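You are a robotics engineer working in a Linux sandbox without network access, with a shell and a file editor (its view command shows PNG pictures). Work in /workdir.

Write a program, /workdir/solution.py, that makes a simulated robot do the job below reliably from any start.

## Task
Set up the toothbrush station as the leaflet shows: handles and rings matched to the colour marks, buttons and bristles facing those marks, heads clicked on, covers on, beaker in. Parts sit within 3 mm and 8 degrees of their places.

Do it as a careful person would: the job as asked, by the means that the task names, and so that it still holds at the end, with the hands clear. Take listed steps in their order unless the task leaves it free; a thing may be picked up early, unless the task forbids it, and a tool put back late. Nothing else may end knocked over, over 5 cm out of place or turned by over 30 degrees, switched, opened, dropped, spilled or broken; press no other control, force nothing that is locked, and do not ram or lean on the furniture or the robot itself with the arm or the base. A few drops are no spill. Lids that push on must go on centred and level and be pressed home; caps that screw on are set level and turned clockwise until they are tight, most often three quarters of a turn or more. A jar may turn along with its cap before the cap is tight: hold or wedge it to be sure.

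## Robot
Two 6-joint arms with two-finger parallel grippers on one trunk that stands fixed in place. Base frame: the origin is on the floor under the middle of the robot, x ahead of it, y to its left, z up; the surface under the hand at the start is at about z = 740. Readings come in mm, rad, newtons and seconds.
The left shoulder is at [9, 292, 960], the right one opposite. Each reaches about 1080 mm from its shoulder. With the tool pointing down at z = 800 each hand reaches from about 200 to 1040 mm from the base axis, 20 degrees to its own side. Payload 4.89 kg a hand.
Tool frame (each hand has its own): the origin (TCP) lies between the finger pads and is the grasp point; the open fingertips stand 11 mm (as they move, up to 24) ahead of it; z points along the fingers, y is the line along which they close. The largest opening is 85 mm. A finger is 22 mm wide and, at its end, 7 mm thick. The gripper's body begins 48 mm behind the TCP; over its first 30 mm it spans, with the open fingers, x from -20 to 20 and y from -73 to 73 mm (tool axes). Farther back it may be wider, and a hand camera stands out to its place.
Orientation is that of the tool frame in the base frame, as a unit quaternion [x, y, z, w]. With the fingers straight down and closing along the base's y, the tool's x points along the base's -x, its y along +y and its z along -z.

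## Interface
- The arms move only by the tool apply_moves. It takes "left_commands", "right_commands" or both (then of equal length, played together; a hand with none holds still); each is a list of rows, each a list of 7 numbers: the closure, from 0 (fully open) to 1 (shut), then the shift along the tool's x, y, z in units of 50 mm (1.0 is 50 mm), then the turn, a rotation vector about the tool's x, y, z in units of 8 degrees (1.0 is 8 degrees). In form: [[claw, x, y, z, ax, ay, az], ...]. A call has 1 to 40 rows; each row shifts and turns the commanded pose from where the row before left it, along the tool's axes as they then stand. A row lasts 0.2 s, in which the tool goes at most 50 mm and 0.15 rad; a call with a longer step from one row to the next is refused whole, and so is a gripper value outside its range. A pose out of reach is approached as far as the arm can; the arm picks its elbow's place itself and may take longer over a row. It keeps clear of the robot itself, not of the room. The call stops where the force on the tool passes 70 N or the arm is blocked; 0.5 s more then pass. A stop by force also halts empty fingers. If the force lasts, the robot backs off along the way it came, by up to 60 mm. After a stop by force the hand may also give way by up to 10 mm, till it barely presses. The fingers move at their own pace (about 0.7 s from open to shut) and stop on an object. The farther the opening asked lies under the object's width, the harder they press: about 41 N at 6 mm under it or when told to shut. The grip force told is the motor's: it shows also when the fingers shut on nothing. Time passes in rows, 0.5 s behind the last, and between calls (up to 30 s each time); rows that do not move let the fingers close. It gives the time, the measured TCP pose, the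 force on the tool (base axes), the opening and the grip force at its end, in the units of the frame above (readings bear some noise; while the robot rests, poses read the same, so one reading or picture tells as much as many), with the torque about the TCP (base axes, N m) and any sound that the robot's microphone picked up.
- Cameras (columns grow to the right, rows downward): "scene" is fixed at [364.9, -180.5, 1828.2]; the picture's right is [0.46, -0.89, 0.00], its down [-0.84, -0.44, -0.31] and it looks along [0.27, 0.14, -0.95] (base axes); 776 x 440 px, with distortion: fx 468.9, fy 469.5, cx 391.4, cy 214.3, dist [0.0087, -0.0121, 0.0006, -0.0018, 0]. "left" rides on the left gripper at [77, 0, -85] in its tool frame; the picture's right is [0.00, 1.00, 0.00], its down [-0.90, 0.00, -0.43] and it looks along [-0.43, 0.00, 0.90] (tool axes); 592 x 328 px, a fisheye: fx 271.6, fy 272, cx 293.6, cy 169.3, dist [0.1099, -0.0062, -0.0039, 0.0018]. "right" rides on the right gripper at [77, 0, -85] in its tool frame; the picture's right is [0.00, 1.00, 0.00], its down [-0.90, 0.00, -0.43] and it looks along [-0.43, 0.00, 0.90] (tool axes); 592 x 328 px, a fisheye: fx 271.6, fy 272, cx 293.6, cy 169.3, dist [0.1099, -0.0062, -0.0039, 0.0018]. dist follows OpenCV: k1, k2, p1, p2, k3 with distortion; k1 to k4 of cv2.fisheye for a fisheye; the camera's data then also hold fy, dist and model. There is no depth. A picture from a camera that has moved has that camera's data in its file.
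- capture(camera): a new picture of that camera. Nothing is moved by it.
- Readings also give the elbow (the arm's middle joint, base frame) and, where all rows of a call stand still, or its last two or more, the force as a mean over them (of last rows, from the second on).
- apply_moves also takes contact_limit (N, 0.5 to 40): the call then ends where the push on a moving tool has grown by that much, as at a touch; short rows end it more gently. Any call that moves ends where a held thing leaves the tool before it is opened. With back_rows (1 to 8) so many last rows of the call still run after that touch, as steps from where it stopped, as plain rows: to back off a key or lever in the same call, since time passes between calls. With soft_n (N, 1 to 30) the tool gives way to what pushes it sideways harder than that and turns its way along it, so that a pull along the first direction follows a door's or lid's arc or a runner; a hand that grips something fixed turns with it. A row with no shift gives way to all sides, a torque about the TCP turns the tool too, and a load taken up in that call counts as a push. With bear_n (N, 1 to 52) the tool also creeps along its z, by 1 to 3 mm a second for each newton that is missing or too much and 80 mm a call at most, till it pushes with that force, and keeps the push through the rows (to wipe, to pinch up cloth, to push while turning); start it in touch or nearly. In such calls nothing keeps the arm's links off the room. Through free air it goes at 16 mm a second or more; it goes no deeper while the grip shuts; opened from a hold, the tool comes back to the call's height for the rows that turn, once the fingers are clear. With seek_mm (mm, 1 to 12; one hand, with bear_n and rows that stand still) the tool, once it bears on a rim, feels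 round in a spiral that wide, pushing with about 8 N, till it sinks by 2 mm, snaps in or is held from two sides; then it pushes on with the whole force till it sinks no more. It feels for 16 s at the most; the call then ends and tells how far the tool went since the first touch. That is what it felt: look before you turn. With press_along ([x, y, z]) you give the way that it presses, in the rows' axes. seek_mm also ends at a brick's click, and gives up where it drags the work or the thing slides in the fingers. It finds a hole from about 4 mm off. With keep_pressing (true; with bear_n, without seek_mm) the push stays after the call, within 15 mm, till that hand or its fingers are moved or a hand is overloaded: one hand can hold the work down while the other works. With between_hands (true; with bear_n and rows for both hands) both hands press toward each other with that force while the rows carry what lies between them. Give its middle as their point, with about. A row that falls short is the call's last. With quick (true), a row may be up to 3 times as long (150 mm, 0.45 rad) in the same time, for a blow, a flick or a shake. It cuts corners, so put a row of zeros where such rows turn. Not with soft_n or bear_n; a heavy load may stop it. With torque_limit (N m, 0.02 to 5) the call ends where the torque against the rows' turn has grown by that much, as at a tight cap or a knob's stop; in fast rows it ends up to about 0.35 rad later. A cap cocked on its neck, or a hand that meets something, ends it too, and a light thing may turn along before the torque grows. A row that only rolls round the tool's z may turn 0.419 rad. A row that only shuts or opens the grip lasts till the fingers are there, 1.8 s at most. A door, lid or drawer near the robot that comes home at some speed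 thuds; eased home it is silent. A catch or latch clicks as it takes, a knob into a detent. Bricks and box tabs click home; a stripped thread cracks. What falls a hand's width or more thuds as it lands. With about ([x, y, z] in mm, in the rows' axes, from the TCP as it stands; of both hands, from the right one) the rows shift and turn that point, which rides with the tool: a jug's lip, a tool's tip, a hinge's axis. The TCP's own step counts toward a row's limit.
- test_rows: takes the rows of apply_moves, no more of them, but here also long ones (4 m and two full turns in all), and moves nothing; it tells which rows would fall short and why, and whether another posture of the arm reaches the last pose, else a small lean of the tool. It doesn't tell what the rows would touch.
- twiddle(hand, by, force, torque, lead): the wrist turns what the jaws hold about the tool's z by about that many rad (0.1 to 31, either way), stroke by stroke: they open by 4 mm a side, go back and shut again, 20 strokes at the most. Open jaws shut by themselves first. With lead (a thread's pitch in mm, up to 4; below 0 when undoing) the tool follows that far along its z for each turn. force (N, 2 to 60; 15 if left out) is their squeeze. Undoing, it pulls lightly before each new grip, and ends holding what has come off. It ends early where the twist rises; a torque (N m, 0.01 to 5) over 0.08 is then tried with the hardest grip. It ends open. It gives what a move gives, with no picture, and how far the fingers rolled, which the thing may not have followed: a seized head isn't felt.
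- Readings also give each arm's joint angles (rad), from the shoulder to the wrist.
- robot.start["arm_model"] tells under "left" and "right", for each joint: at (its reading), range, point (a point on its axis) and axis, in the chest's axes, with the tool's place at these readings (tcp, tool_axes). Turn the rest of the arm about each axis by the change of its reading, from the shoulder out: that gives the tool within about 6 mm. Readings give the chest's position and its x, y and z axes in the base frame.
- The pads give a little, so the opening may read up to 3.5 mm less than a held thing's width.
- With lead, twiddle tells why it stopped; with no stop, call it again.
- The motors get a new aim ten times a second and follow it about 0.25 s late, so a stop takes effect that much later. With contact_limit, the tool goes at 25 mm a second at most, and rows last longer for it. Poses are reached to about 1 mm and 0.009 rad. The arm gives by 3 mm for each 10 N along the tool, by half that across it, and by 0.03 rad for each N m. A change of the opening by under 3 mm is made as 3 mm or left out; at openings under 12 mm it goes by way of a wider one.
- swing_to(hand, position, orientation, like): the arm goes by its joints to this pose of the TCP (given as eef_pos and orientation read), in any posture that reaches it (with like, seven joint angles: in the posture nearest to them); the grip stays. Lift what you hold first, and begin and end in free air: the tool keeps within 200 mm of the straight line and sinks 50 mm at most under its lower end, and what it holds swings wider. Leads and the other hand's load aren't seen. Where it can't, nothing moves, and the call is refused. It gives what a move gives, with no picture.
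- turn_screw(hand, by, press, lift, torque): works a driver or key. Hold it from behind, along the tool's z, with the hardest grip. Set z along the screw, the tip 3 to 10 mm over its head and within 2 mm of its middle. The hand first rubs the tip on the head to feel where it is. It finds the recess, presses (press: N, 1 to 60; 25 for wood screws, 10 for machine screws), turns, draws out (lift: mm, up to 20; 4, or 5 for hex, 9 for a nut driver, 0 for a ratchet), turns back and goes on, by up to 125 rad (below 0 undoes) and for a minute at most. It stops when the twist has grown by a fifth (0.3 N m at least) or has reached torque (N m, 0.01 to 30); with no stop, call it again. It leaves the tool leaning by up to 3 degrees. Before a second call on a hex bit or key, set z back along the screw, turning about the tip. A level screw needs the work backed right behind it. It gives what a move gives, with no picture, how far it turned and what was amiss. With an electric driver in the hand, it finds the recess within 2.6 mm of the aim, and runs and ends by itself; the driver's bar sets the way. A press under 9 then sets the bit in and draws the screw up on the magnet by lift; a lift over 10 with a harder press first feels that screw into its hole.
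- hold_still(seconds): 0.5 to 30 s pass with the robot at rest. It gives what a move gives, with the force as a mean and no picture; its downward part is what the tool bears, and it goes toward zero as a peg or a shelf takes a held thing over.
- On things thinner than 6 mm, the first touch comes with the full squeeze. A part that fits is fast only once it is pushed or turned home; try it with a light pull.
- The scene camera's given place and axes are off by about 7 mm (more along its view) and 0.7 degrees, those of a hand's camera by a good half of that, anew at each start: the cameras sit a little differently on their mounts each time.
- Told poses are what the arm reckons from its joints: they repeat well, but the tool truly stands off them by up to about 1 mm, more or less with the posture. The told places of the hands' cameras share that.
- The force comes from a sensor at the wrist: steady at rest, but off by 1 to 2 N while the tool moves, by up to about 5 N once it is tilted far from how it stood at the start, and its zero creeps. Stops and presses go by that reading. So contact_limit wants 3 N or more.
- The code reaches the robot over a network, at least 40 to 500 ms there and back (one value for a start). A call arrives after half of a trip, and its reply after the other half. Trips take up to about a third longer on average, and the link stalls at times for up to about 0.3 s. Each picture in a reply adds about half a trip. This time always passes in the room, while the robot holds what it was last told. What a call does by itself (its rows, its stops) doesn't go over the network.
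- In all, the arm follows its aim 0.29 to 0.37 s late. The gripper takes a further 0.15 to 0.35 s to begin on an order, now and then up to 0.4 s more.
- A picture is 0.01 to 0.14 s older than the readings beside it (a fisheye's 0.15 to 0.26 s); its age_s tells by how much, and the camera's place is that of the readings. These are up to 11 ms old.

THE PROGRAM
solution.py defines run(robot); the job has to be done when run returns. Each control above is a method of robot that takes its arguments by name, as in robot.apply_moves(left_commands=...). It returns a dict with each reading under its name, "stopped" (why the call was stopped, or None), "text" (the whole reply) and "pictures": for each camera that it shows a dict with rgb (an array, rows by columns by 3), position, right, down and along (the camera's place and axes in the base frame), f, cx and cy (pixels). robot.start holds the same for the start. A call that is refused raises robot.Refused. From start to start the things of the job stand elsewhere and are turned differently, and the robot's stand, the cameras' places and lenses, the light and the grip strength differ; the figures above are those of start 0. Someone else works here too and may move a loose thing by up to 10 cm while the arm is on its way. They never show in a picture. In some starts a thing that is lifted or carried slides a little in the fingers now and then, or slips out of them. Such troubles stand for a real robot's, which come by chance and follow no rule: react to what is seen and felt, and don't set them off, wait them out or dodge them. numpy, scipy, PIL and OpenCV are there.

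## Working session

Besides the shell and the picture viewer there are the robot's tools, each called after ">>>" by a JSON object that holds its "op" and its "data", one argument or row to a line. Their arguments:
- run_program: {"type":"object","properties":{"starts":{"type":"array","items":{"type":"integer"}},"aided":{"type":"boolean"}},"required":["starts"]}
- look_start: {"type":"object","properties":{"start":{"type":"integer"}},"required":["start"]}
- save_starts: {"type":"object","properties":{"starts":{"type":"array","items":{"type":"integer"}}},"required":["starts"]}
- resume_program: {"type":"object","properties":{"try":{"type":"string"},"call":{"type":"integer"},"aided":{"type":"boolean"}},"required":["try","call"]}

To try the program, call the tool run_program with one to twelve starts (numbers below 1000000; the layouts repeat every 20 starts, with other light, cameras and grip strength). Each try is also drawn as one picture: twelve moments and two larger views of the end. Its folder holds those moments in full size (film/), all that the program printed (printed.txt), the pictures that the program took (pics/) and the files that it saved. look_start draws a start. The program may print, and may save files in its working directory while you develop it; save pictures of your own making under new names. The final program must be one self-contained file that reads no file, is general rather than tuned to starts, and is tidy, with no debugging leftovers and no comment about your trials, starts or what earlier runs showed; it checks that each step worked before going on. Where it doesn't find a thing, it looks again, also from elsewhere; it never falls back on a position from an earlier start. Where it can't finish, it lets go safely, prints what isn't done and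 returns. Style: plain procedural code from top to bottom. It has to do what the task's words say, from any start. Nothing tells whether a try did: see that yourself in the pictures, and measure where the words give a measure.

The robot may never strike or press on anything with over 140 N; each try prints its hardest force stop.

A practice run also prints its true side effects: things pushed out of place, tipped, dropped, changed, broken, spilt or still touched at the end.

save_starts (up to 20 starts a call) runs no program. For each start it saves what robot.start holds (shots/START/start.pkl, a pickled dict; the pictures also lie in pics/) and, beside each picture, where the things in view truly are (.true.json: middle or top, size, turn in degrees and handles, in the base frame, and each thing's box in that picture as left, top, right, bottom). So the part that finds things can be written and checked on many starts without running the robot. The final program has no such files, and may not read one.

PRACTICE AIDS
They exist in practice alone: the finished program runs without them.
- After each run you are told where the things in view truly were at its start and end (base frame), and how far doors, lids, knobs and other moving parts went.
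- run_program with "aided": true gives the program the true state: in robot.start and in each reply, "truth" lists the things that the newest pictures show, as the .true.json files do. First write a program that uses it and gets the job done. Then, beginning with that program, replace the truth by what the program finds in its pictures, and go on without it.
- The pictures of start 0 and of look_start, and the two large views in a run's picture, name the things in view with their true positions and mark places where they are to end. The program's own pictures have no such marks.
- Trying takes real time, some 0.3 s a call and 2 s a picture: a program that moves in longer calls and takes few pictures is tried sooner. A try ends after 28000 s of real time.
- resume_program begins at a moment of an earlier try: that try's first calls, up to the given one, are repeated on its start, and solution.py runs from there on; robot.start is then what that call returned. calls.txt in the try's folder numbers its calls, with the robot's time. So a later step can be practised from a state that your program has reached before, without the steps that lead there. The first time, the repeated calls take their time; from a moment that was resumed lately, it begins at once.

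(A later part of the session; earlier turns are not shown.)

```bash
cd /workdir && cat dev/p3_shapes.py dev/p4_find.py
```

```text
# ---------------------------------------------------------------- shapes
# A solid is a list of convex pieces (paint, points); later pieces hide earlier ones. Its origin is the middle of
# its foot, and its front (button, bristles, colour marks) faces -y.

SOCKETS = (-115.0, -60.0, -5.0, 50.0)
SEAT = 110.0
BASE_TOP = 34.0
PEGS = (-82.5, -27.5, 27.5, 82.5)
RACK_TOP = 8.0


def rim(z, a, b=None, power=2.0, x=0.0, y=0.0):
    """Points on a level ellipse, or on a rounded box if the power is higher."""
    angles = np.linspace(0, 2 * np.pi, 48, endpoint=False)
    flat = np.c_[np.cos(angles), np.sin(angles)]
    flat = np.sign(flat) * abs(flat) ** (2 / power) * [a, b or a] + [x, y]
    return np.c_[flat, np.full(len(flat), z)]


def box(xs, ys, zs):
    return np.array([(x, y, z) for x in xs for y in ys for z in zs], float)


def cone(*levels):
    return np.vstack([rim(z, radius) for z, radius in levels])


def disc(z, radius, *ys):
    """An upright disc that faces the front."""
    return np.vstack([rim(y, radius, y=z)[:, [0, 2, 1]] for y in ys])


def base_solid(marks):
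    return ([("white", box((-150, 150), (-45, 45), (2, BASE_TOP))), ("dark", rim(BASE_TOP, 26.3, x=SEAT))]
            + [("dark", box((x - 16.2, x + 16.2), (-14.2, 14.2), [BASE_TOP])) for x in SOCKETS]
            + [(colour, box((x - 16.3, x + 16.3), (-38.3, -23.5), [BASE_TOP])) for colour, x in zip(marks, SOCKETS)])


def handle_solid(colour):
    return [(colour, np.vstack([rim(z, 15.3, 13.5, 3.3) for z in (0.5, 117.5)])),
            ("white", cone((118, 6.6), (127.5, 6.6))), ("any", cone((127.5, 2), (148.5, 2)))]


def ring_solid(colour):
    return [(colour, cone((0.5, 10.9), (8.5, 10.9))), ("any", rim(8.3, 7.4))]


HEAD = [("white", cone((0.5, 6.55), (25.2, 6.55), (42, 3.65))), ("white", cone((42, 3.65), (58, 3.3))),
        ("white", disc(64.2, 5.1, -8.3, -2)), ("white", np.vstack([disc(64.2, 6.6, -2, 1.2), disc(64.2, 5.6, 3)]))]
COVER = [("any", cone((0, 12.6), (79, 12.6))), ("white", cone((78.8, 13.2), (83.8, 13.2)))]
BEAKER = [("teal", cone((0.5, 24.7), (82, 28.7))), ("any", rim(82, 27))]
RACK = [("white", box((-104.7, 104.7), (-27, 27), (5, RACK_TOP)))]


def solid_of(kind, colour):
    return {"handle": handle_solid(colour), "ring": ring_solid(colour), "head": HEAD, "cover": COVER, "beaker": BEAKER}[kind]


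def shaded(solid):
    """The solid as it shows in the gripper's shadow, where its white pieces may be darker than what lies behind."""
    return [("any" if paint == "white" else paint, points) for paint, points in solid]


def length_of(solid):
    return max(points[:, 2].max() for _, points in solid)


def placed(pose, points):
    return pose[0] + np.asarray(points, float) @ pose[1].T


def relative(frame, pose):
    return (pose[0] - frame[0]) @ frame[1], frame[1].T @ pose[1]


def joined(frame, pose):
    return placed(frame, pose[0]), frame[1] @ pose[1]


def inverse(pose):
    return relative(pose, (np.zeros(3), np.eye(3)))


def upright(place, yaw=0.0, z=TABLE):
    return at_height(place, z), turn([0, 0, yaw])


def nudged(pose, frame, change):
    """The pose, shifted (mm) and turned (degrees) along and about the axes of the frame."""
    swing = turn(frame[1] @ change[3:6])
    return placed(frame, change[:3]) + swing @ (pose[0] - frame[0]), swing @ pose[1]


# ---------------------------------------------------------------- fitting solids to pictures

def silhouette(view, solid, pose):
    """For each piece: its paint, points of its visible outline, their pixels and the outward directions there."""
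    hulls = []
    for paint, points in solid:
        seen = (placed(pose, points) - view["place"]) @ view["axes"]
        if seen[:, 2].min() < 10:
            return []
        flat = (seen[:, :2] / seen[:, 2:] * view["focal"]).astype(np.float32)
        corners = cv2.convexHull(flat, returnPoints=False).ravel()
        corners = np.append(corners, corners[0])
        hulls.append((paint, points[corners], flat[corners]))
    outlines = []
    for index, (paint, points, flat) in enumerate(hulls):
        run = np.r_[0, np.cumsum(np.linalg.norm(np.diff(flat, axis=0), axis=1))]
        stations = np.arange(1.0, run[-1], max(2.0, run[-1] / 160))
        here, ahead = (np.stack([np.interp(at, run, column) for column in points.T], 1) for at in (stations, stations + 0.1))
        seen = (placed(pose, here) - view["place"]) @ view["axes"]
        keep = np.ones(len(here), bool)
        for other, (other_paint, _, corners) in enumerate(hulls):
            if other > index or (other < index and other_paint == paint):
                sides = unit(np.diff(corners, axis=0))[:, ::-1] * [1, -1]
                outside = (seen[:, :2] / seen[:, 2:] * view["focal"]) @ sides.T - np.sum(sides * corners[:-1], axis=1)
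                keep &= outside.max(axis=1) > 1
        pixels = project(view, placed(pose, here[keep]))
        normals = unit(project(view, placed(pose, ahead[keep])) - pixels)[:, ::-1] * [1, -1]
        if len(pixels):
            outlines.append((paint, here[keep], pixels, normals))
    return outlines


def edge_profiles(view, paint, pixels, normals, reach):
    """Along each normal: the steps taken, the picture's slope, and how much each step looks like the paint's edge."""
    steps = np.arange(-np.ceil(reach) - 4, np.ceil(reach) + 4.1, 0.5)
    line = pixels[:, None] + steps[:, None] * normals[:, None]
    rgb = sample(view["rgb"], line)
    slope = np.sqrt((rgb[:, 5:-3] - rgb[:, 3:-5]) ** 2 @ [0.4, 0.45, 0.15])
    strength = slope / (slope + 4 + 0.03 * rgb[:, 4:-4].max(axis=2))
    if paint != "any":
        match = sample(paint_map(view, paint), line)
        drop = match[:, :-8] - match[:, 8:]
        strength *= np.clip(drop * (14 if paint in ("white", "dark") else 2), 0, 1)
    free = sample(view["free"], line[:, 4:-4]) > 0.99
    return steps[4:-4], slope, strength * free, free[:, len(free.T) // 2]


def find_edges(view, solid, pose, reach):
    """Points of the solid's outline, the edges found within reach (mm) of them, their normals and their weights."""
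    found = [(np.zeros((0, 3)), np.zeros((0, 2)), np.zeros((0, 2)), np.zeros(0))]
    for paint, points, pixels, normals in silhouette(view, solid, pose):
        span = max(1.5, reach * view["focal"][0] / np.linalg.norm(placed(pose, points.mean(axis=0)) - view["place"]))
        steps, slope, strength, free = edge_profiles(view, paint, pixels, normals, span)
        is_peak = (slope >= np.roll(slope, 1, axis=1)) & (slope >= np.roll(slope, -1, axis=1)) & (abs(steps) <= span + 1)
        merit = strength * is_peak * np.exp(-0.5 * (steps / span) ** 2)
        rows, best = np.arange(len(points)), merit.argmax(axis=1)
        share = np.clip(slope - 0.55 * slope[rows, best, None], 0, None) * (abs(steps - steps[best, None]) <= 1.5)
        offset = share @ steps / (share.sum(axis=1) + 1e-9)
        weight = (strength * is_peak)[rows, best] * (merit[rows, best] > 0.1)
        found.append((points[free], (pixels + offset[:, None] * normals)[free], normals[free], weight[free]))
    return [np.concatenate(column) for column in zip(*found)]


def misses(view, pose, edges):
    points, pixels, normals, _ = edges
    return np.sum((project(view, placed(pose, points)) - pixels) * normals, axis=1)


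def without(view, solid, pose):
    """The view with the solid masked out."""
    free = view["free"].copy()
    for _, points in solid:
        cv2.fillConvexPoly(free, cv2.convexHull(project(view, placed(pose, points)).round().astype(np.int32)), 0)
    return dict(view, free=np.minimum(view["free"], cv2.erode(free, np.ones((5, 5), np.uint8))))


def agreement(views, solid, pose, reach=0.7):
    """The share of the solid's outline that lies on edges of the pictures."""
    shares = [np.zeros(10)]
    for view in views:
        edges = find_edges(view, solid, pose, reach)
        span = max(1.0, reach * view["focal"][0] / np.linalg.norm(pose[0] - view["place"]))
        shares.append(edges[3] * np.exp(-0.5 * (misses(view, pose, edges) / span) ** 2))
    return np.concatenate(shares).mean()


def settle(sightings_of, slack, reaches):
    """The values for which solids lie best on their edges; slack tells how large each is expected to be.

    sightings_of gives a list of (view, solid, pose) for the values. Edges are sought within each reach in turn.
    """
    slack = np.array(slack, float)
    loose = np.flatnonzero(slack)
    values = np.zeros(len(slack))

    def errors(tried):
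        return np.concatenate([misses(view, pose, found) for (view, _, pose), found in zip(sightings_of(tried), edges)])

    for reach in reaches:
        edges = [find_edges(*sighting, reach) for sighting in sightings_of(values)]
        weights = np.concatenate([found[3] for found in edges])
        error = errors(values)
        slopes = np.stack([(errors(values + 0.01 * np.eye(len(slack))[k]) - error) / 0.01 for k in loose], axis=1)
        step = np.zeros(len(loose))
        for width in (2.0, 1.0, 0.6, 0.5, 0.5):
            trust = weights / (1 + ((error + slopes @ step) / (width * max(1.0, reach))) ** 2)
            normal = slopes.T @ (slopes * trust[:, None]) + np.diag(slack[loose] ** -2)
            step = -np.linalg.solve(normal, slopes.T @ (trust * error) + values[loose] / slack[loose] ** 2)
        values[loose] += step
    return values


def fit(views, solid, pose, slack, reaches=(4, 2, 1, 0.7), frame=None):
    """The pose in which the solid lies on its edges in the views; slack is meant along and about the frame's axes."""
    def sightings_of(change):
        moved = nudged(pose, frame or pose, change)
        return [(view, solid, moved) for view in views]

    return nudged(pose, frame or pose, settle(sightings_of, slack, reaches))


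# ---------------------------------------------------------------- finding things

WORK_AREA = (270.0, 1030.0, -620.0, 680.0)


def area_around(place, radius):
    return place[0] - radius, place[0] + radius + 0.1, place[1] - radius, place[1] + radius + 0.1


def grid_over(area, cell):
    return np.stack(np.meshgrid(np.arange(*area[:2], cell), np.arange(*area[2:], cell), indexing="ij"), axis=-1)


def from_above(views, paint, grid, height):
    """How much the views together see the paint at this height over each cell."""
    points = np.dstack([grid, np.full(grid.shape[:2], TABLE + height)])
    seen, total = 0.0, 1e-6
    for view in views:
        pixels = project(view, points)
        weight = sample(view["free"], pixels) * (300 / np.linalg.norm(points - view["place"], axis=-1)) ** 2
        seen, total = seen + weight * sample(paint_map(view, paint), pixels), total + weight
    return np.float32(seen / total)


def contrast(image, inside, outside):
    return cv2.filter2D(image, -1, inside / inside.sum() - outside / outside.sum(), borderType=cv2.BORDER_REPLICATE)


def best_placing(grid, cell, radius, yaws, score_of):
    """The best score and pose of a pattern. score_of gets the x and y of a patch of cells in the pattern's frame."""
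    patch = grid_over(area_around((0, 0), radius // cell * cell), cell)
    best = (-np.inf,)
    for yaw in yaws:
        score = score_of(*np.moveaxis(patch @ turn([0, 0, yaw])[:2, :2], -1, 0))
        best = max(best, (score.max(), yaw, score.argmax()))
    return best[0], upright(grid.reshape(-1, 2)[best[2]], best[1])


def slab(x, y, length, width):
    """The cells on a slab, and those around it."""
    gap = np.maximum(abs(x) - length / 2, abs(y) - width / 2)
    return gap < -2, (gap > 3) & (gap < 12)


def find_base(views, area=WORK_AREA):
    """The base's pose; None if it is not seen."""
    grid = grid_over(area, 4.0)
    white, coloured = (from_above(views, paint, grid, BASE_TOP) for paint in ("white", "coloured"))

    def score_of(x, y):
        top, around = slab(x, y, 300, 90)
        off_socket = np.min([abs(x - socket) for socket in SOCKETS], axis=0)
        top &= (off_socket > 20) | (y > 18)
        return contrast(coloured, (off_socket < 15) & (abs(y + 31) < 7), top) + contrast(white, top, around)

    score, pose = best_placing(grid, 4.0, 172, range(0, 360, 3), score_of)
    return fit(views, base_solid([]), pose, (5, 5, 0, 0, 0, 3), (8, 5, 3)) if score > 0.45 else None


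def read_marks(views, base):
    """The colours of the base's marks, in the order of the sockets."""
    spots = placed(base, [[(x + dx, -31, 0) for dx in range(-12, 13, 3)] for x in SOCKETS])[..., :2]
    shares = np.array([from_above(views, colour, spots, BASE_TOP).mean(axis=1) for colour in COLOURS])
    return [COLOURS[k] for k in linear_sum_assignment(-shares.T)[1]]


def find_rack(views, area=WORK_AREA):
    """The pose of the grey plate that holds the heads; None if it is not seen."""
    grid = grid_over(area, 3.0)
    white, wood, table = (from_above(views, paint, grid, RACK_TOP) for paint in ("white", "wood", "table"))
    grey = np.minimum(white, 0.75) - 0.4 * wood - 0.2 * table

    def score_of(x, y):
        top, around = slab(x, y, 210, 54)
        sides = [around & (y > 27), around & (y < -27), around & (abs(x) > 105)]
        return np.min([contrast(grey, top, side) for side in sides], axis=0)

    score, pose = best_placing(grid, 3.0, 126, range(0, 180, 3), score_of)
    return fit(views, RACK, pose, (5, 5, 0, 0, 0, 3), (6, 3, 1.5)) if score > 0.15 else None


# For each kind: the heights at which it is looked for, the radii (from, to) that show its paint there,
# and the radii that do not.
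SIGNS = {"handle": ((10, 60, 110), (0, 12), (22, 28)), "ring": ((6,), (7, 11), (15, 20)),
         "head": ((25, 40, 55, 66), (0, 3.5), (9, 13)), "cover": ((83,), (0, 11), (16, 20)),
         "beaker": ((10, 45, 78), (0, 25), (40, 46))}


def likely_places(views, kind, colour, area, most):
    """The places where the views together suggest a standing part of this kind, the likeliest first."""
    heights, inner, outer = SIGNS[kind]
    paint = solid_of(kind, colour)[-1 if kind == "cover" else 0][0]
    grid = grid_over(area, 2.0)
    radii = np.linalg.norm(grid_over(area_around((0, 0), outer[1] // 2 * 2), 2.0), axis=-1)
    inside, outside = ((low <= radii) & (radii <= high) for low, high in (inner, outer))
    score = np.mean([contrast(from_above(views, paint, grid, height), inside, outside) for height in heights], axis=0)
    peaks = (score == ndimage.maximum_filter(score, 11)) & (score > max(0.04, 0.3 * score.max()))
    return grid[peaks][np.argsort(-score[peaks])[:most]]


def nearest_views(views, place, most=5):
    """The nearest of the views that show the place."""
    showing = [view for view in views if sample(view["free"], project(view, place[None]))[0] > 0.5]
    return sorted(showing, key=lambda view: np.linalg.norm(view["place"] - place))[:most]


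def find_standing(views, kind, colour, area):
    """Yields the poses of what may be standing parts of this kind in the area, the likeliest first."""
    solid, found = solid_of(kind, colour), []
    for place in likely_places(views, kind, colour, area, 5 if colour else 12):
        near = nearest_views(views, at_height(place, TABLE + length_of(solid) / 2))
        if near:
            pose = fit(near, solid, upright(place), (8, 8, 0, 0, 0, 0), (8, 4, 2, 1))
            found.append((agreement(near, solid, pose, 1.2), pose))
    for _, pose in sorted(found, key=lambda entry: -entry[0]):
        yield pose


def best_yaw(views, solid, pose, yaws):
    """Of the fits that start with the solid turned by these yaws, the one that agrees best."""
    starts = [fit(views, solid, (pose[0], pose[1] @ turn([0, 0, yaw])), (2, 2, 0, 0, 0, 10), (2, 1)) for yaw in yaws]
    best = max(starts, key=lambda start: agreement(views, solid, start, 0.5))
    return fit(views, solid, best, (2, 2, 0, 0, 0, 15), (1.2, 1, 0.7))


def button_seen(views, pose):
    """Well over 0 if the views show the handle's white button and bar on its front, well under 0 if on its back."""
    total = 0.0
    for view in views:
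        for side in (1, -1):
            facing = -side * unit(view["place"] - placed(pose, [0, 0, 70])) @ pose[1][:, 1]
            spots = [[(x, -14 * side, z) for x in (-9.5, 0, 9.5)] for z in (30, 46, 56, 71, 86, 102)]
            pixels = project(view, placed(pose, spots))
            if facing > 0.15 and sample(view["free"], pixels).min() > 0.5:
                white = np.log(sample(paint_map(view, "white"), pixels) + 0.03)
                bar = min(white[1:3, 1]) - max(white[0, 1], white[3, 1], white[1:3, ::2].min())
                button = white[4, 1] - max(white[3, 1], white[5, 1], white[4, ::2].min())
                total += side * np.clip([bar, button], 0, 0.3).sum()
    return total


def with_yaw(views, kind, colour, pose):
    """The pose of a standing handle or head with its yaw measured."""
    if kind == "head":
        return best_yaw(views, HEAD, pose, range(0, 360, 24))
    if kind == "handle":
        pose = best_yaw(views, handle_solid(colour), pose, range(0, 180, 20))
        return pose if button_seen(views, pose) > 0 else (pose[0], pose[1] @ turn([0, 0, 180]))
    return pose
```

```bash
cd /workdir && cat dev/p5_plan.py dev/p6_look.py
```

```text
# ---------------------------------------------------------------- obstacles

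CELL = 4.0
LEVELS = np.arange(6.0, 270.0, 8.0)


def carve(views, area=WORK_AREA):
    """Notes the space through which the views see the bare table."""
    grid = grid_over(WORK_AREA, CELL)
    clear = state.setdefault("clear", np.zeros((*grid.shape[:2], len(LEVELS)), np.float32))
    chosen = np.all((grid >= area[::2]) & (grid <= area[1::2]), axis=-1)
    points = np.stack(np.broadcast_arrays(grid[chosen, :1], grid[chosen, 1:], TABLE + LEVELS), axis=-1)
    for view in views:
        bare = cv2.erode(paint_map(view, "table") * view["free"], np.ones((2, 2), np.uint8))
        clear[chosen] += sample(bare, project(view, points))


def footprint(points, grid, margin=0.0):
    """The cells of the grid that lie under the points' hull, or within the margin of it."""
    corners = cv2.convexHull(np.float32(points[:, :2]))[:, 0]
    sides = unit(np.roll(corners, -1, axis=0) - corners)[:, ::-1] * [1, -1]
    near = np.all((grid > corners.min(axis=0) - margin) & (grid < corners.max(axis=0) + margin), axis=-1)
    near[near] = (grid[near] @ sides.T - np.sum(sides * corners, axis=1)).max(axis=1) < margin
    return near


def heights_over(grid, ignored=()):
    """How high the things on the table stand over each cell: the known ones, and all that was not seen through."""
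    seen_through = state["clear"] > 1.5
    seen_through[..., -1] = True
    unknown = np.where(seen_through[..., 0], 0.0, LEVELS[seen_through.argmax(axis=-1)])
    for row in range(1, len(unknown)):  # The leaflet leans back from its foot.
        unknown[row] = np.minimum(unknown[row], np.maximum(unknown[row - 1], 30) + 3.5 * CELL)
    cells = np.moveaxis((grid - WORK_AREA[::2]) / CELL, -1, 0)
    heights = ndimage.map_coordinates(ndimage.grey_opening(unknown, 3), cells, order=0, mode="nearest")
    things = [thing for thing in state["things"] if thing["pose"]]
    for thing in things:
        heights[footprint(placed(thing["pose"], np.vstack([points for _, points in thing["solid"]])), grid, 14)] = 0
    for thing in things:
        if not any(thing is other for other in ignored):
            for _, points in thing["solid"]:
                points = placed(thing["pose"], points)
                under = footprint(points, grid, 0.5)
                heights[under] = np.maximum(heights[under], points[:, 2].max() - TABLE)
    return heights


def clearance_near(place, ignored):
    """A function that tells how far points near the place stay from everything but the table and the ignored things."""
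    grid = grid_over(area_around(place, 180), 3.0)
    levels = np.arange(0.0, 290.0, 3.0)
    free = heights_over(grid, ignored)[..., None] <= levels
    field = (ndimage.distance_transform_edt(free) - ndimage.distance_transform_edt(~free)) * 3.0
    origin = at_height(grid[0, 0], TABLE)
    return lambda points: ndimage.map_coordinates(field, ((points - origin) / 3.0).T, order=1, cval=50.0).min() - 1.0


def gripper_points(opening):
    """Points on the outside of the fingers, the gripper's body, the camera and the wrist, in the tool frame."""
    clouds = [cone(*[(z, 42) for z in range(-78, -190, -16)], (-78, 30), (-200, 60), (-240, 75))[::2],
              box(range(45, 101, 11), range(-24, 25, 12), (-62, -85, -110))]
    for block in finger_blocks(opening):
        side = block[:len(block) // 2]
        loop = np.linspace(side, np.roll(side, -1, axis=0), 7).reshape(-1, 3)
        clouds += [loop * [share, 1, 1] for share in (-1, -0.5, 0, 0.5, 1)]
    return np.vstack(clouds)


# ---------------------------------------------------------------- choosing grips

# For each kind: how high over its foot the TCP holds it, its width there, and how far under that the fingers are told to close.
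GRIPS = {"handle": (119.0, 27.0, 9.0), "ring": (26.7, 22.0, 4.0), "head": (32.0, 13.5, 13.5),
         "cover": (75.0, 26.0, 4.0), "beaker": (75.0, 57.0, 4.0)}
# For each kind: how high over its place its foot is clear of what takes it.
ENTRY = {"handle": 20.0, "ring": 31.0, "head": 22.0, "cover": 79.0, "beaker": 12.0}


def open_width(kind, width):
    return width + (15 if kind == "head" else 11)


def tool_on(pose, kind, yaw, pitch):
    """The pose of the tool that holds a standing part, turned by yaw against the part."""
    raised = 9 * abs(np.sin(np.radians(pitch))) if kind == "ring" else 0.0
    return joined(pose, (UP * (GRIPS[kind][0] + raised), pointing_down(yaw, pitch)))


def merit_of(hand, tool, rise, room):
    """How good a tool pose is, by its clearance and by how easily the arm reaches it and rises from it."""
    if not in_reach(hand, *tool) or not in_reach(hand, tool[0] + UP * rise, tool[1]):
        return -np.inf
    _, stretch, roll = posture(hand, at_height(tool[0], TRAVEL_HEIGHT), tool[1])
    return (min(room, 6) * 3 + min(room, 15) * 0.3 - max(0, stretch - 780) * 0.04 - max(0, abs(roll) - 140) * 0.05
            - max(0, -SIDE[hand] * tool[0][1]) * 0.004)


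def plan_move(part, goal, at_goal, hands=tuple(SIDE)):
    """The best way to bring a standing part to the goal pose: a dict with the hand, the grip and the goal, or None."""
    kind = part["kind"]
    room_here, room_there = clearance_near(part["pose"][0], [part]), clearance_near(goal[0], [part] + at_goal)
    yaws = range(0, 360, 90 if kind == "handle" else 15)
    best = None
    for pitch in (0, 10, -10, 20, -20, 30, -30):
        ends = []
        for pose, room, rise in ((part["pose"], room_here, 45), (goal, room_there, ENTRY[kind] + 10)):
            merits = {}
            for yaw in yaws:
                width = GRIPS[kind][1] + (4 if kind == "handle" and yaw % 180 else 0)
                tool = tool_on(pose, kind, yaw, pitch)
                clear = room(placed(tool, gripper_points(open_width(kind, width))))
                merits.update({(hand, yaw): (merit_of(hand, tool, rise, clear), clear, width) for hand in hands})
            ends.append(merits)
        for (hand, yaw), (merit, clear, width) in ends[0].items():
            for last_yaw in [yaw] if kind in ("handle", "head") else yaws:
                last_merit, last_clear, _ = ends[1][hand, last_yaw]
                total = merit + last_merit - abs(pitch) * (0.3 if kind == "ring" else 0.15) - abs(np.sin(np.radians(last_yaw))) * 1.5
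                if total > (best["merit"] if best else -np.inf):
                    best = {"merit": total, "hand": hand, "yaw": yaw, "last yaw": last_yaw, "pitch": pitch,
                            "width": width, "clearance": min(clear, last_clear)}
    return best


# ---------------------------------------------------------------- getting about

def rise(robot, hand, height, **options):
    place, axes = tool_pose(hand)
    return move(robot, hand, (at_height(place, height), axes), **options)


def park(robot, hand):
    if hand not in state["parked"]:
        if tool_pose(hand)[0][2] < LOOK_HEIGHT - 5:
            rise(robot, hand, TRAVEL_HEIGHT, rest=0)
        move(robot, hand, (np.array([470.0, 530.0 * SIDE[hand], 1080.0]), pointing_down(0)), rest=0)
        state["parked"].add(hand)


def travel(robot, hand, place, axes, hanging=0.0):
    """Brings the tool to a pose from above, with the other arm out of the way. What it holds hangs that far down."""
    park(robot, "left" if hand == "right" else "right")
    state["parked"].discard(hand)
    here, turned = tool_pose(hand)
    height = TRAVEL_HEIGHT if hanging else LOOK_HEIGHT
    goals = [(at_height(here, height), turned)] if here[2] < height - 5 else []
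    if hanging:
        way = np.linspace(here, place, 40)[:, None, :2] + rim(0, 35)[::4, :2]
        if heights_over(way, [state["held"]]).max() > TRAVEL_HEIGHT - hanging - 12 - TABLE:
            nearer = min(here[0], place[0], 700.0)
            goals += [(np.array([nearer, here[1], height]), turned), (np.array([nearer, place[1], height]), axes)]
    if place[2] < height:
        goals.append((at_height(place, height), axes))
    return move(robot, hand, *goals, (place, axes), step=35.0 if hanging else 45.0)


def look_around(robot, hand, target, turns=(-55, 0, 55), pitch=8, height=LOOK_HEIGHT):
    """Views of the target from several sides."""
    heading = posture(hand, target, FINGERS_DOWN)[0]
    poses = [viewing_pose(target, height, heading + yaw, pitch) for yaw in turns]
    if abs(lean_and_yaw(hand, *tool_pose(hand))[1] - heading - turns[-1]) < abs(lean_and_yaw(hand, *tool_pose(hand))[1] - heading - turns[0]):
        poses.reverse()
    views = []
    for pose in poses:
        travel(robot, hand, *pose)
        views.append(look(robot, hand))
    return views


def nearer_hand(place):
    return "left" if place[1] > 0 else "right"


# ---------------------------------------------------------------- keeping track of the things

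WANTED = ([("handle", colour) for colour in COLOURS] + [("ring", colour) for colour in COLOURS]
          + [("head", None)] * 4 + [("cover", None)] * 4 + [("beaker", None)])
SURE = {"handle": 0.28, "ring": 0.33, "head": 0.2, "cover": 0.36, "beaker": 0.3}


def new_thing(kind, colour, solid, pose=None):
    state["things"].append({"kind": kind, "colour": colour, "solid": solid, "pose": pose, "slot": None})
    return state["things"][-1]


def middle_of(thing):
    return placed(thing["pose"], [0, 0, length_of(thing["solid"]) / 2])


def is_taken(place, thing):
    """Whether another known thing stands at the place."""
    for other in state["things"]:
        if other is not thing and other["pose"] and not (other["kind"] == "rack" and thing["kind"] == "head"):
            points = placed(other["pose"], np.vstack([points for _, points in other["solid"]]))
            if footprint(points, place[None, :2], 4)[0]:
                return True
    return False


def search(thing, views, area):
    """Looks for a standing part in the area; notes its pose if it is found."""
    kind, colour, rack = thing["kind"], thing["colour"], state["rack"]["pose"]
    pegs = [joined(rack, upright((x, 0), 0, RACK_TOP)) for x in PEGS] if kind == "head" and rack else []
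    for pose in itertools.chain(pegs, find_standing(views, kind, colour, area)):
        near = nearest_views(views, pose[0] + UP * length_of(thing["solid"]) / 2, 4)
        if near and not is_taken(pose[0], thing):
            pose = with_yaw(near, kind, colour, pose)
            if agreement(near, thing["solid"], pose, 1.2) > SURE[kind]:
                thing["pose"] = pose
                return True
    return False


def follow(thing, views):
    """Checks that a loose part is where it was, or finds it nearby."""
    near = nearest_views(views, middle_of(thing))
    if len(near) < 2:
        return False
    pose = fit(near, thing["solid"], thing["pose"], (3, 3, 0, 0, 0, 0), (3, 1.5, 1))
    if agreement(near, thing["solid"], pose, 1.2) > SURE[thing["kind"]]:
        thing["pose"] = pose
        return True
    return search(thing, views, area_around(pose[0], 130))


def follow_fixture(fixture, views):
    """Checks that the base or the rack is where it was, or finds it nearby; what stands in it goes along."""
    old = fixture["pose"]
    pose = fit(views, fixture["solid"], old, (3, 3, 0, 0, 0, 1), (3, 1.5, 0.8))
    if agreement(views, fixture["solid"], pose, 1.2) < 0.3:
        finder = find_rack if fixture["kind"] == "rack" else find_base
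        pose = finder(views, area_around(old[0], 280))
        if pose is None or agreement(views, fixture["solid"], pose, 1.5) < 0.3:
            return False
        if fixture["kind"] == "rack" and abs(wrap(yaw_of(pose[1]) - yaw_of(old[1]))) > 90:
            pose = pose[0], pose[1] @ turn([0, 0, 180])
    outline = placed(old, fixture["solid"][0][1])
    for thing in state["things"]:
        if thing["pose"] and thing is not fixture and footprint(outline, thing["pose"][0][None, :2])[0]:
            thing["pose"] = joined(pose, relative(old, thing["pose"]))
    fixture["pose"] = pose
    return True


def survey_views(robot):
    views = []
    for hand in ("right", "left"):
        for x, y in ((480, 140), (480, 490), (650, 380), (650, 40), (800, 130), (800, 430)):
            travel(robot, hand, np.array([x, y * SIDE[hand] + 20, 1065.0]), pointing_down(0, -10))
            views.append(look(robot, hand))
    return views


def fingertip_sighting(view):
    """The fingertips as a solid, with a view that is free only along their inner edges."""
    y, z = view["opening"] / 2, finger_reach(view["opening"]) - 1.4
    free = np.zeros_like(view["free"])
    for side in (-y, y):
        for ends in ([(7, side, z), (-8, side, z)], [(-11, side, z - 4), (-11, side, z - 24)]):
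            a, b = project(view, placed(view["tool"], ends))
            across = unit(b - a)[::-1] * [12, -12]
            cv2.fillConvexPoly(free, np.int32([a + across, b + across, b - across, a - across]), 1)
    return dict(view, free=free), [("dark", box((-10.6, 11.4), (side, side * 1.15), (z - 30, z))) for side in (-y, y)]


def measure_mount(hand, views):
    """Measures how the hand's camera sits on its mount, from how its views show the base and the fingertips."""
    base, tips = state["base"], []

    def sightings_of(values):
        mount, pose = state["mount"][hand] + values[6:], nudged(base["pose"], base["pose"], values)
        return ([(shifted(view, mount), base["solid"], pose) for view in views]
                + [(shifted(view, mount), solid, view["tool"]) for view, solid in tips])

    for reaches in ((12, 8, 5, 3, 2, 1), (2.5, 1.5, 1, 1)):
        values = settle(sightings_of, (5, 5, 1, 0, 0, 3, 5, 5, 5, 1, 1, 1), reaches)
        base["pose"] = nudged(base["pose"], base["pose"], values)
        state["mount"][hand] = state["mount"][hand] + values[6:]
        tips = [fingertip_sighting(mounted(view)) for view in views]
    base["pose"] = upright(base["pose"][0], yaw_of(base["pose"][1]))


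def calibrate(robot, hand, views):
    """Looks at the base from all round to calibrate the hand's camera; returns the new views."""
    target = placed(state["base"]["pose"], UP * BASE_TOP)
    more = []
    for yaw, pitch in ((-140, -10), (-70, 15), (0, 28), (70, 15), (140, -10)):
        more += look_around(robot, hand, target, [yaw], pitch, 1020.0)
    measure_mount(hand, [view for view in views if view["hand"] == hand] + more)
    return more


def survey(robot):
    """Finds the base, calibrates both cameras on it, and finds all the parts and obstacles."""
    views = survey_views(robot)
    pose = find_base(views)
    if pose is None:
        return False
    state["marks"] = read_marks(views, pose)
    state["base"] = new_thing("base", None, base_solid(state["marks"]), pose)
    for hand in ("left", "right"):
        views += calibrate(robot, hand, views)
    views = [mounted(view) for view in views]
    carve(views)
    state["rack"] = new_thing("rack", None, RACK, find_rack(views[:12]))
    for kind, colour in WANTED:
        search(new_thing(kind, colour, solid_of(kind, colour)), views[:12], WORK_AREA)
    return True


def look_again(robot):
    """Surveys the table anew, for the things that are not where they were."""
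    views = survey_views(robot)
    for fixture in (state["base"], state["rack"]):
        if fixture["pose"]:
            follow_fixture(fixture, views)
    loose = [thing for thing in state["things"] if thing["kind"] in SURE and thing["slot"] is None]
    for thing in loose:
        if thing["pose"] and not follow(thing, views):
            thing["pose"] = None
    for thing in loose:
        if not thing["pose"]:
            search(thing, views, WORK_AREA)


def check_up_on(robot, hand, part):
    """Looks at a loose part from several sides, and at all that stands around it. Returns the views that found it."""
    target = middle_of(part)
    views = look_around(robot, hand, target)
    carve(views, area_around(target, 180))
    if part["kind"] == "head" and state["rack"]["pose"]:
        follow_fixture(state["rack"], views)
    for thing in state["things"]:
        if thing is not part and thing["kind"] in SURE and thing["pose"] and thing["slot"] is None:
            if np.linalg.norm(middle_of(thing) - target) < 200:
                follow(thing, views)
    if not follow(part, views):
        part["pose"] = None
        return []
    part["pose"] = with_yaw(views, part["kind"], part["colour"], part["pose"])
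    if part["kind"] == "handle":
        heading = posture(hand, target, FINGERS_DOWN)[0]
        faces = sorted((wrap(yaw_of(part["pose"][1]) + side - heading) for side in (90, -90)), key=abs, reverse=True)
        for yaw in (faces[0], faces[1], faces[0] - 35 * np.sign(faces[0]), faces[1] - 35 * np.sign(faces[1])):
            if button_seen(views, part["pose"]) < 0.35:
                views += look_around(robot, hand, middle_of(part), [np.clip(yaw, -150, 150)], 15)
                part["pose"] = with_yaw(views, "handle", part["colour"], part["pose"])
    return views
```

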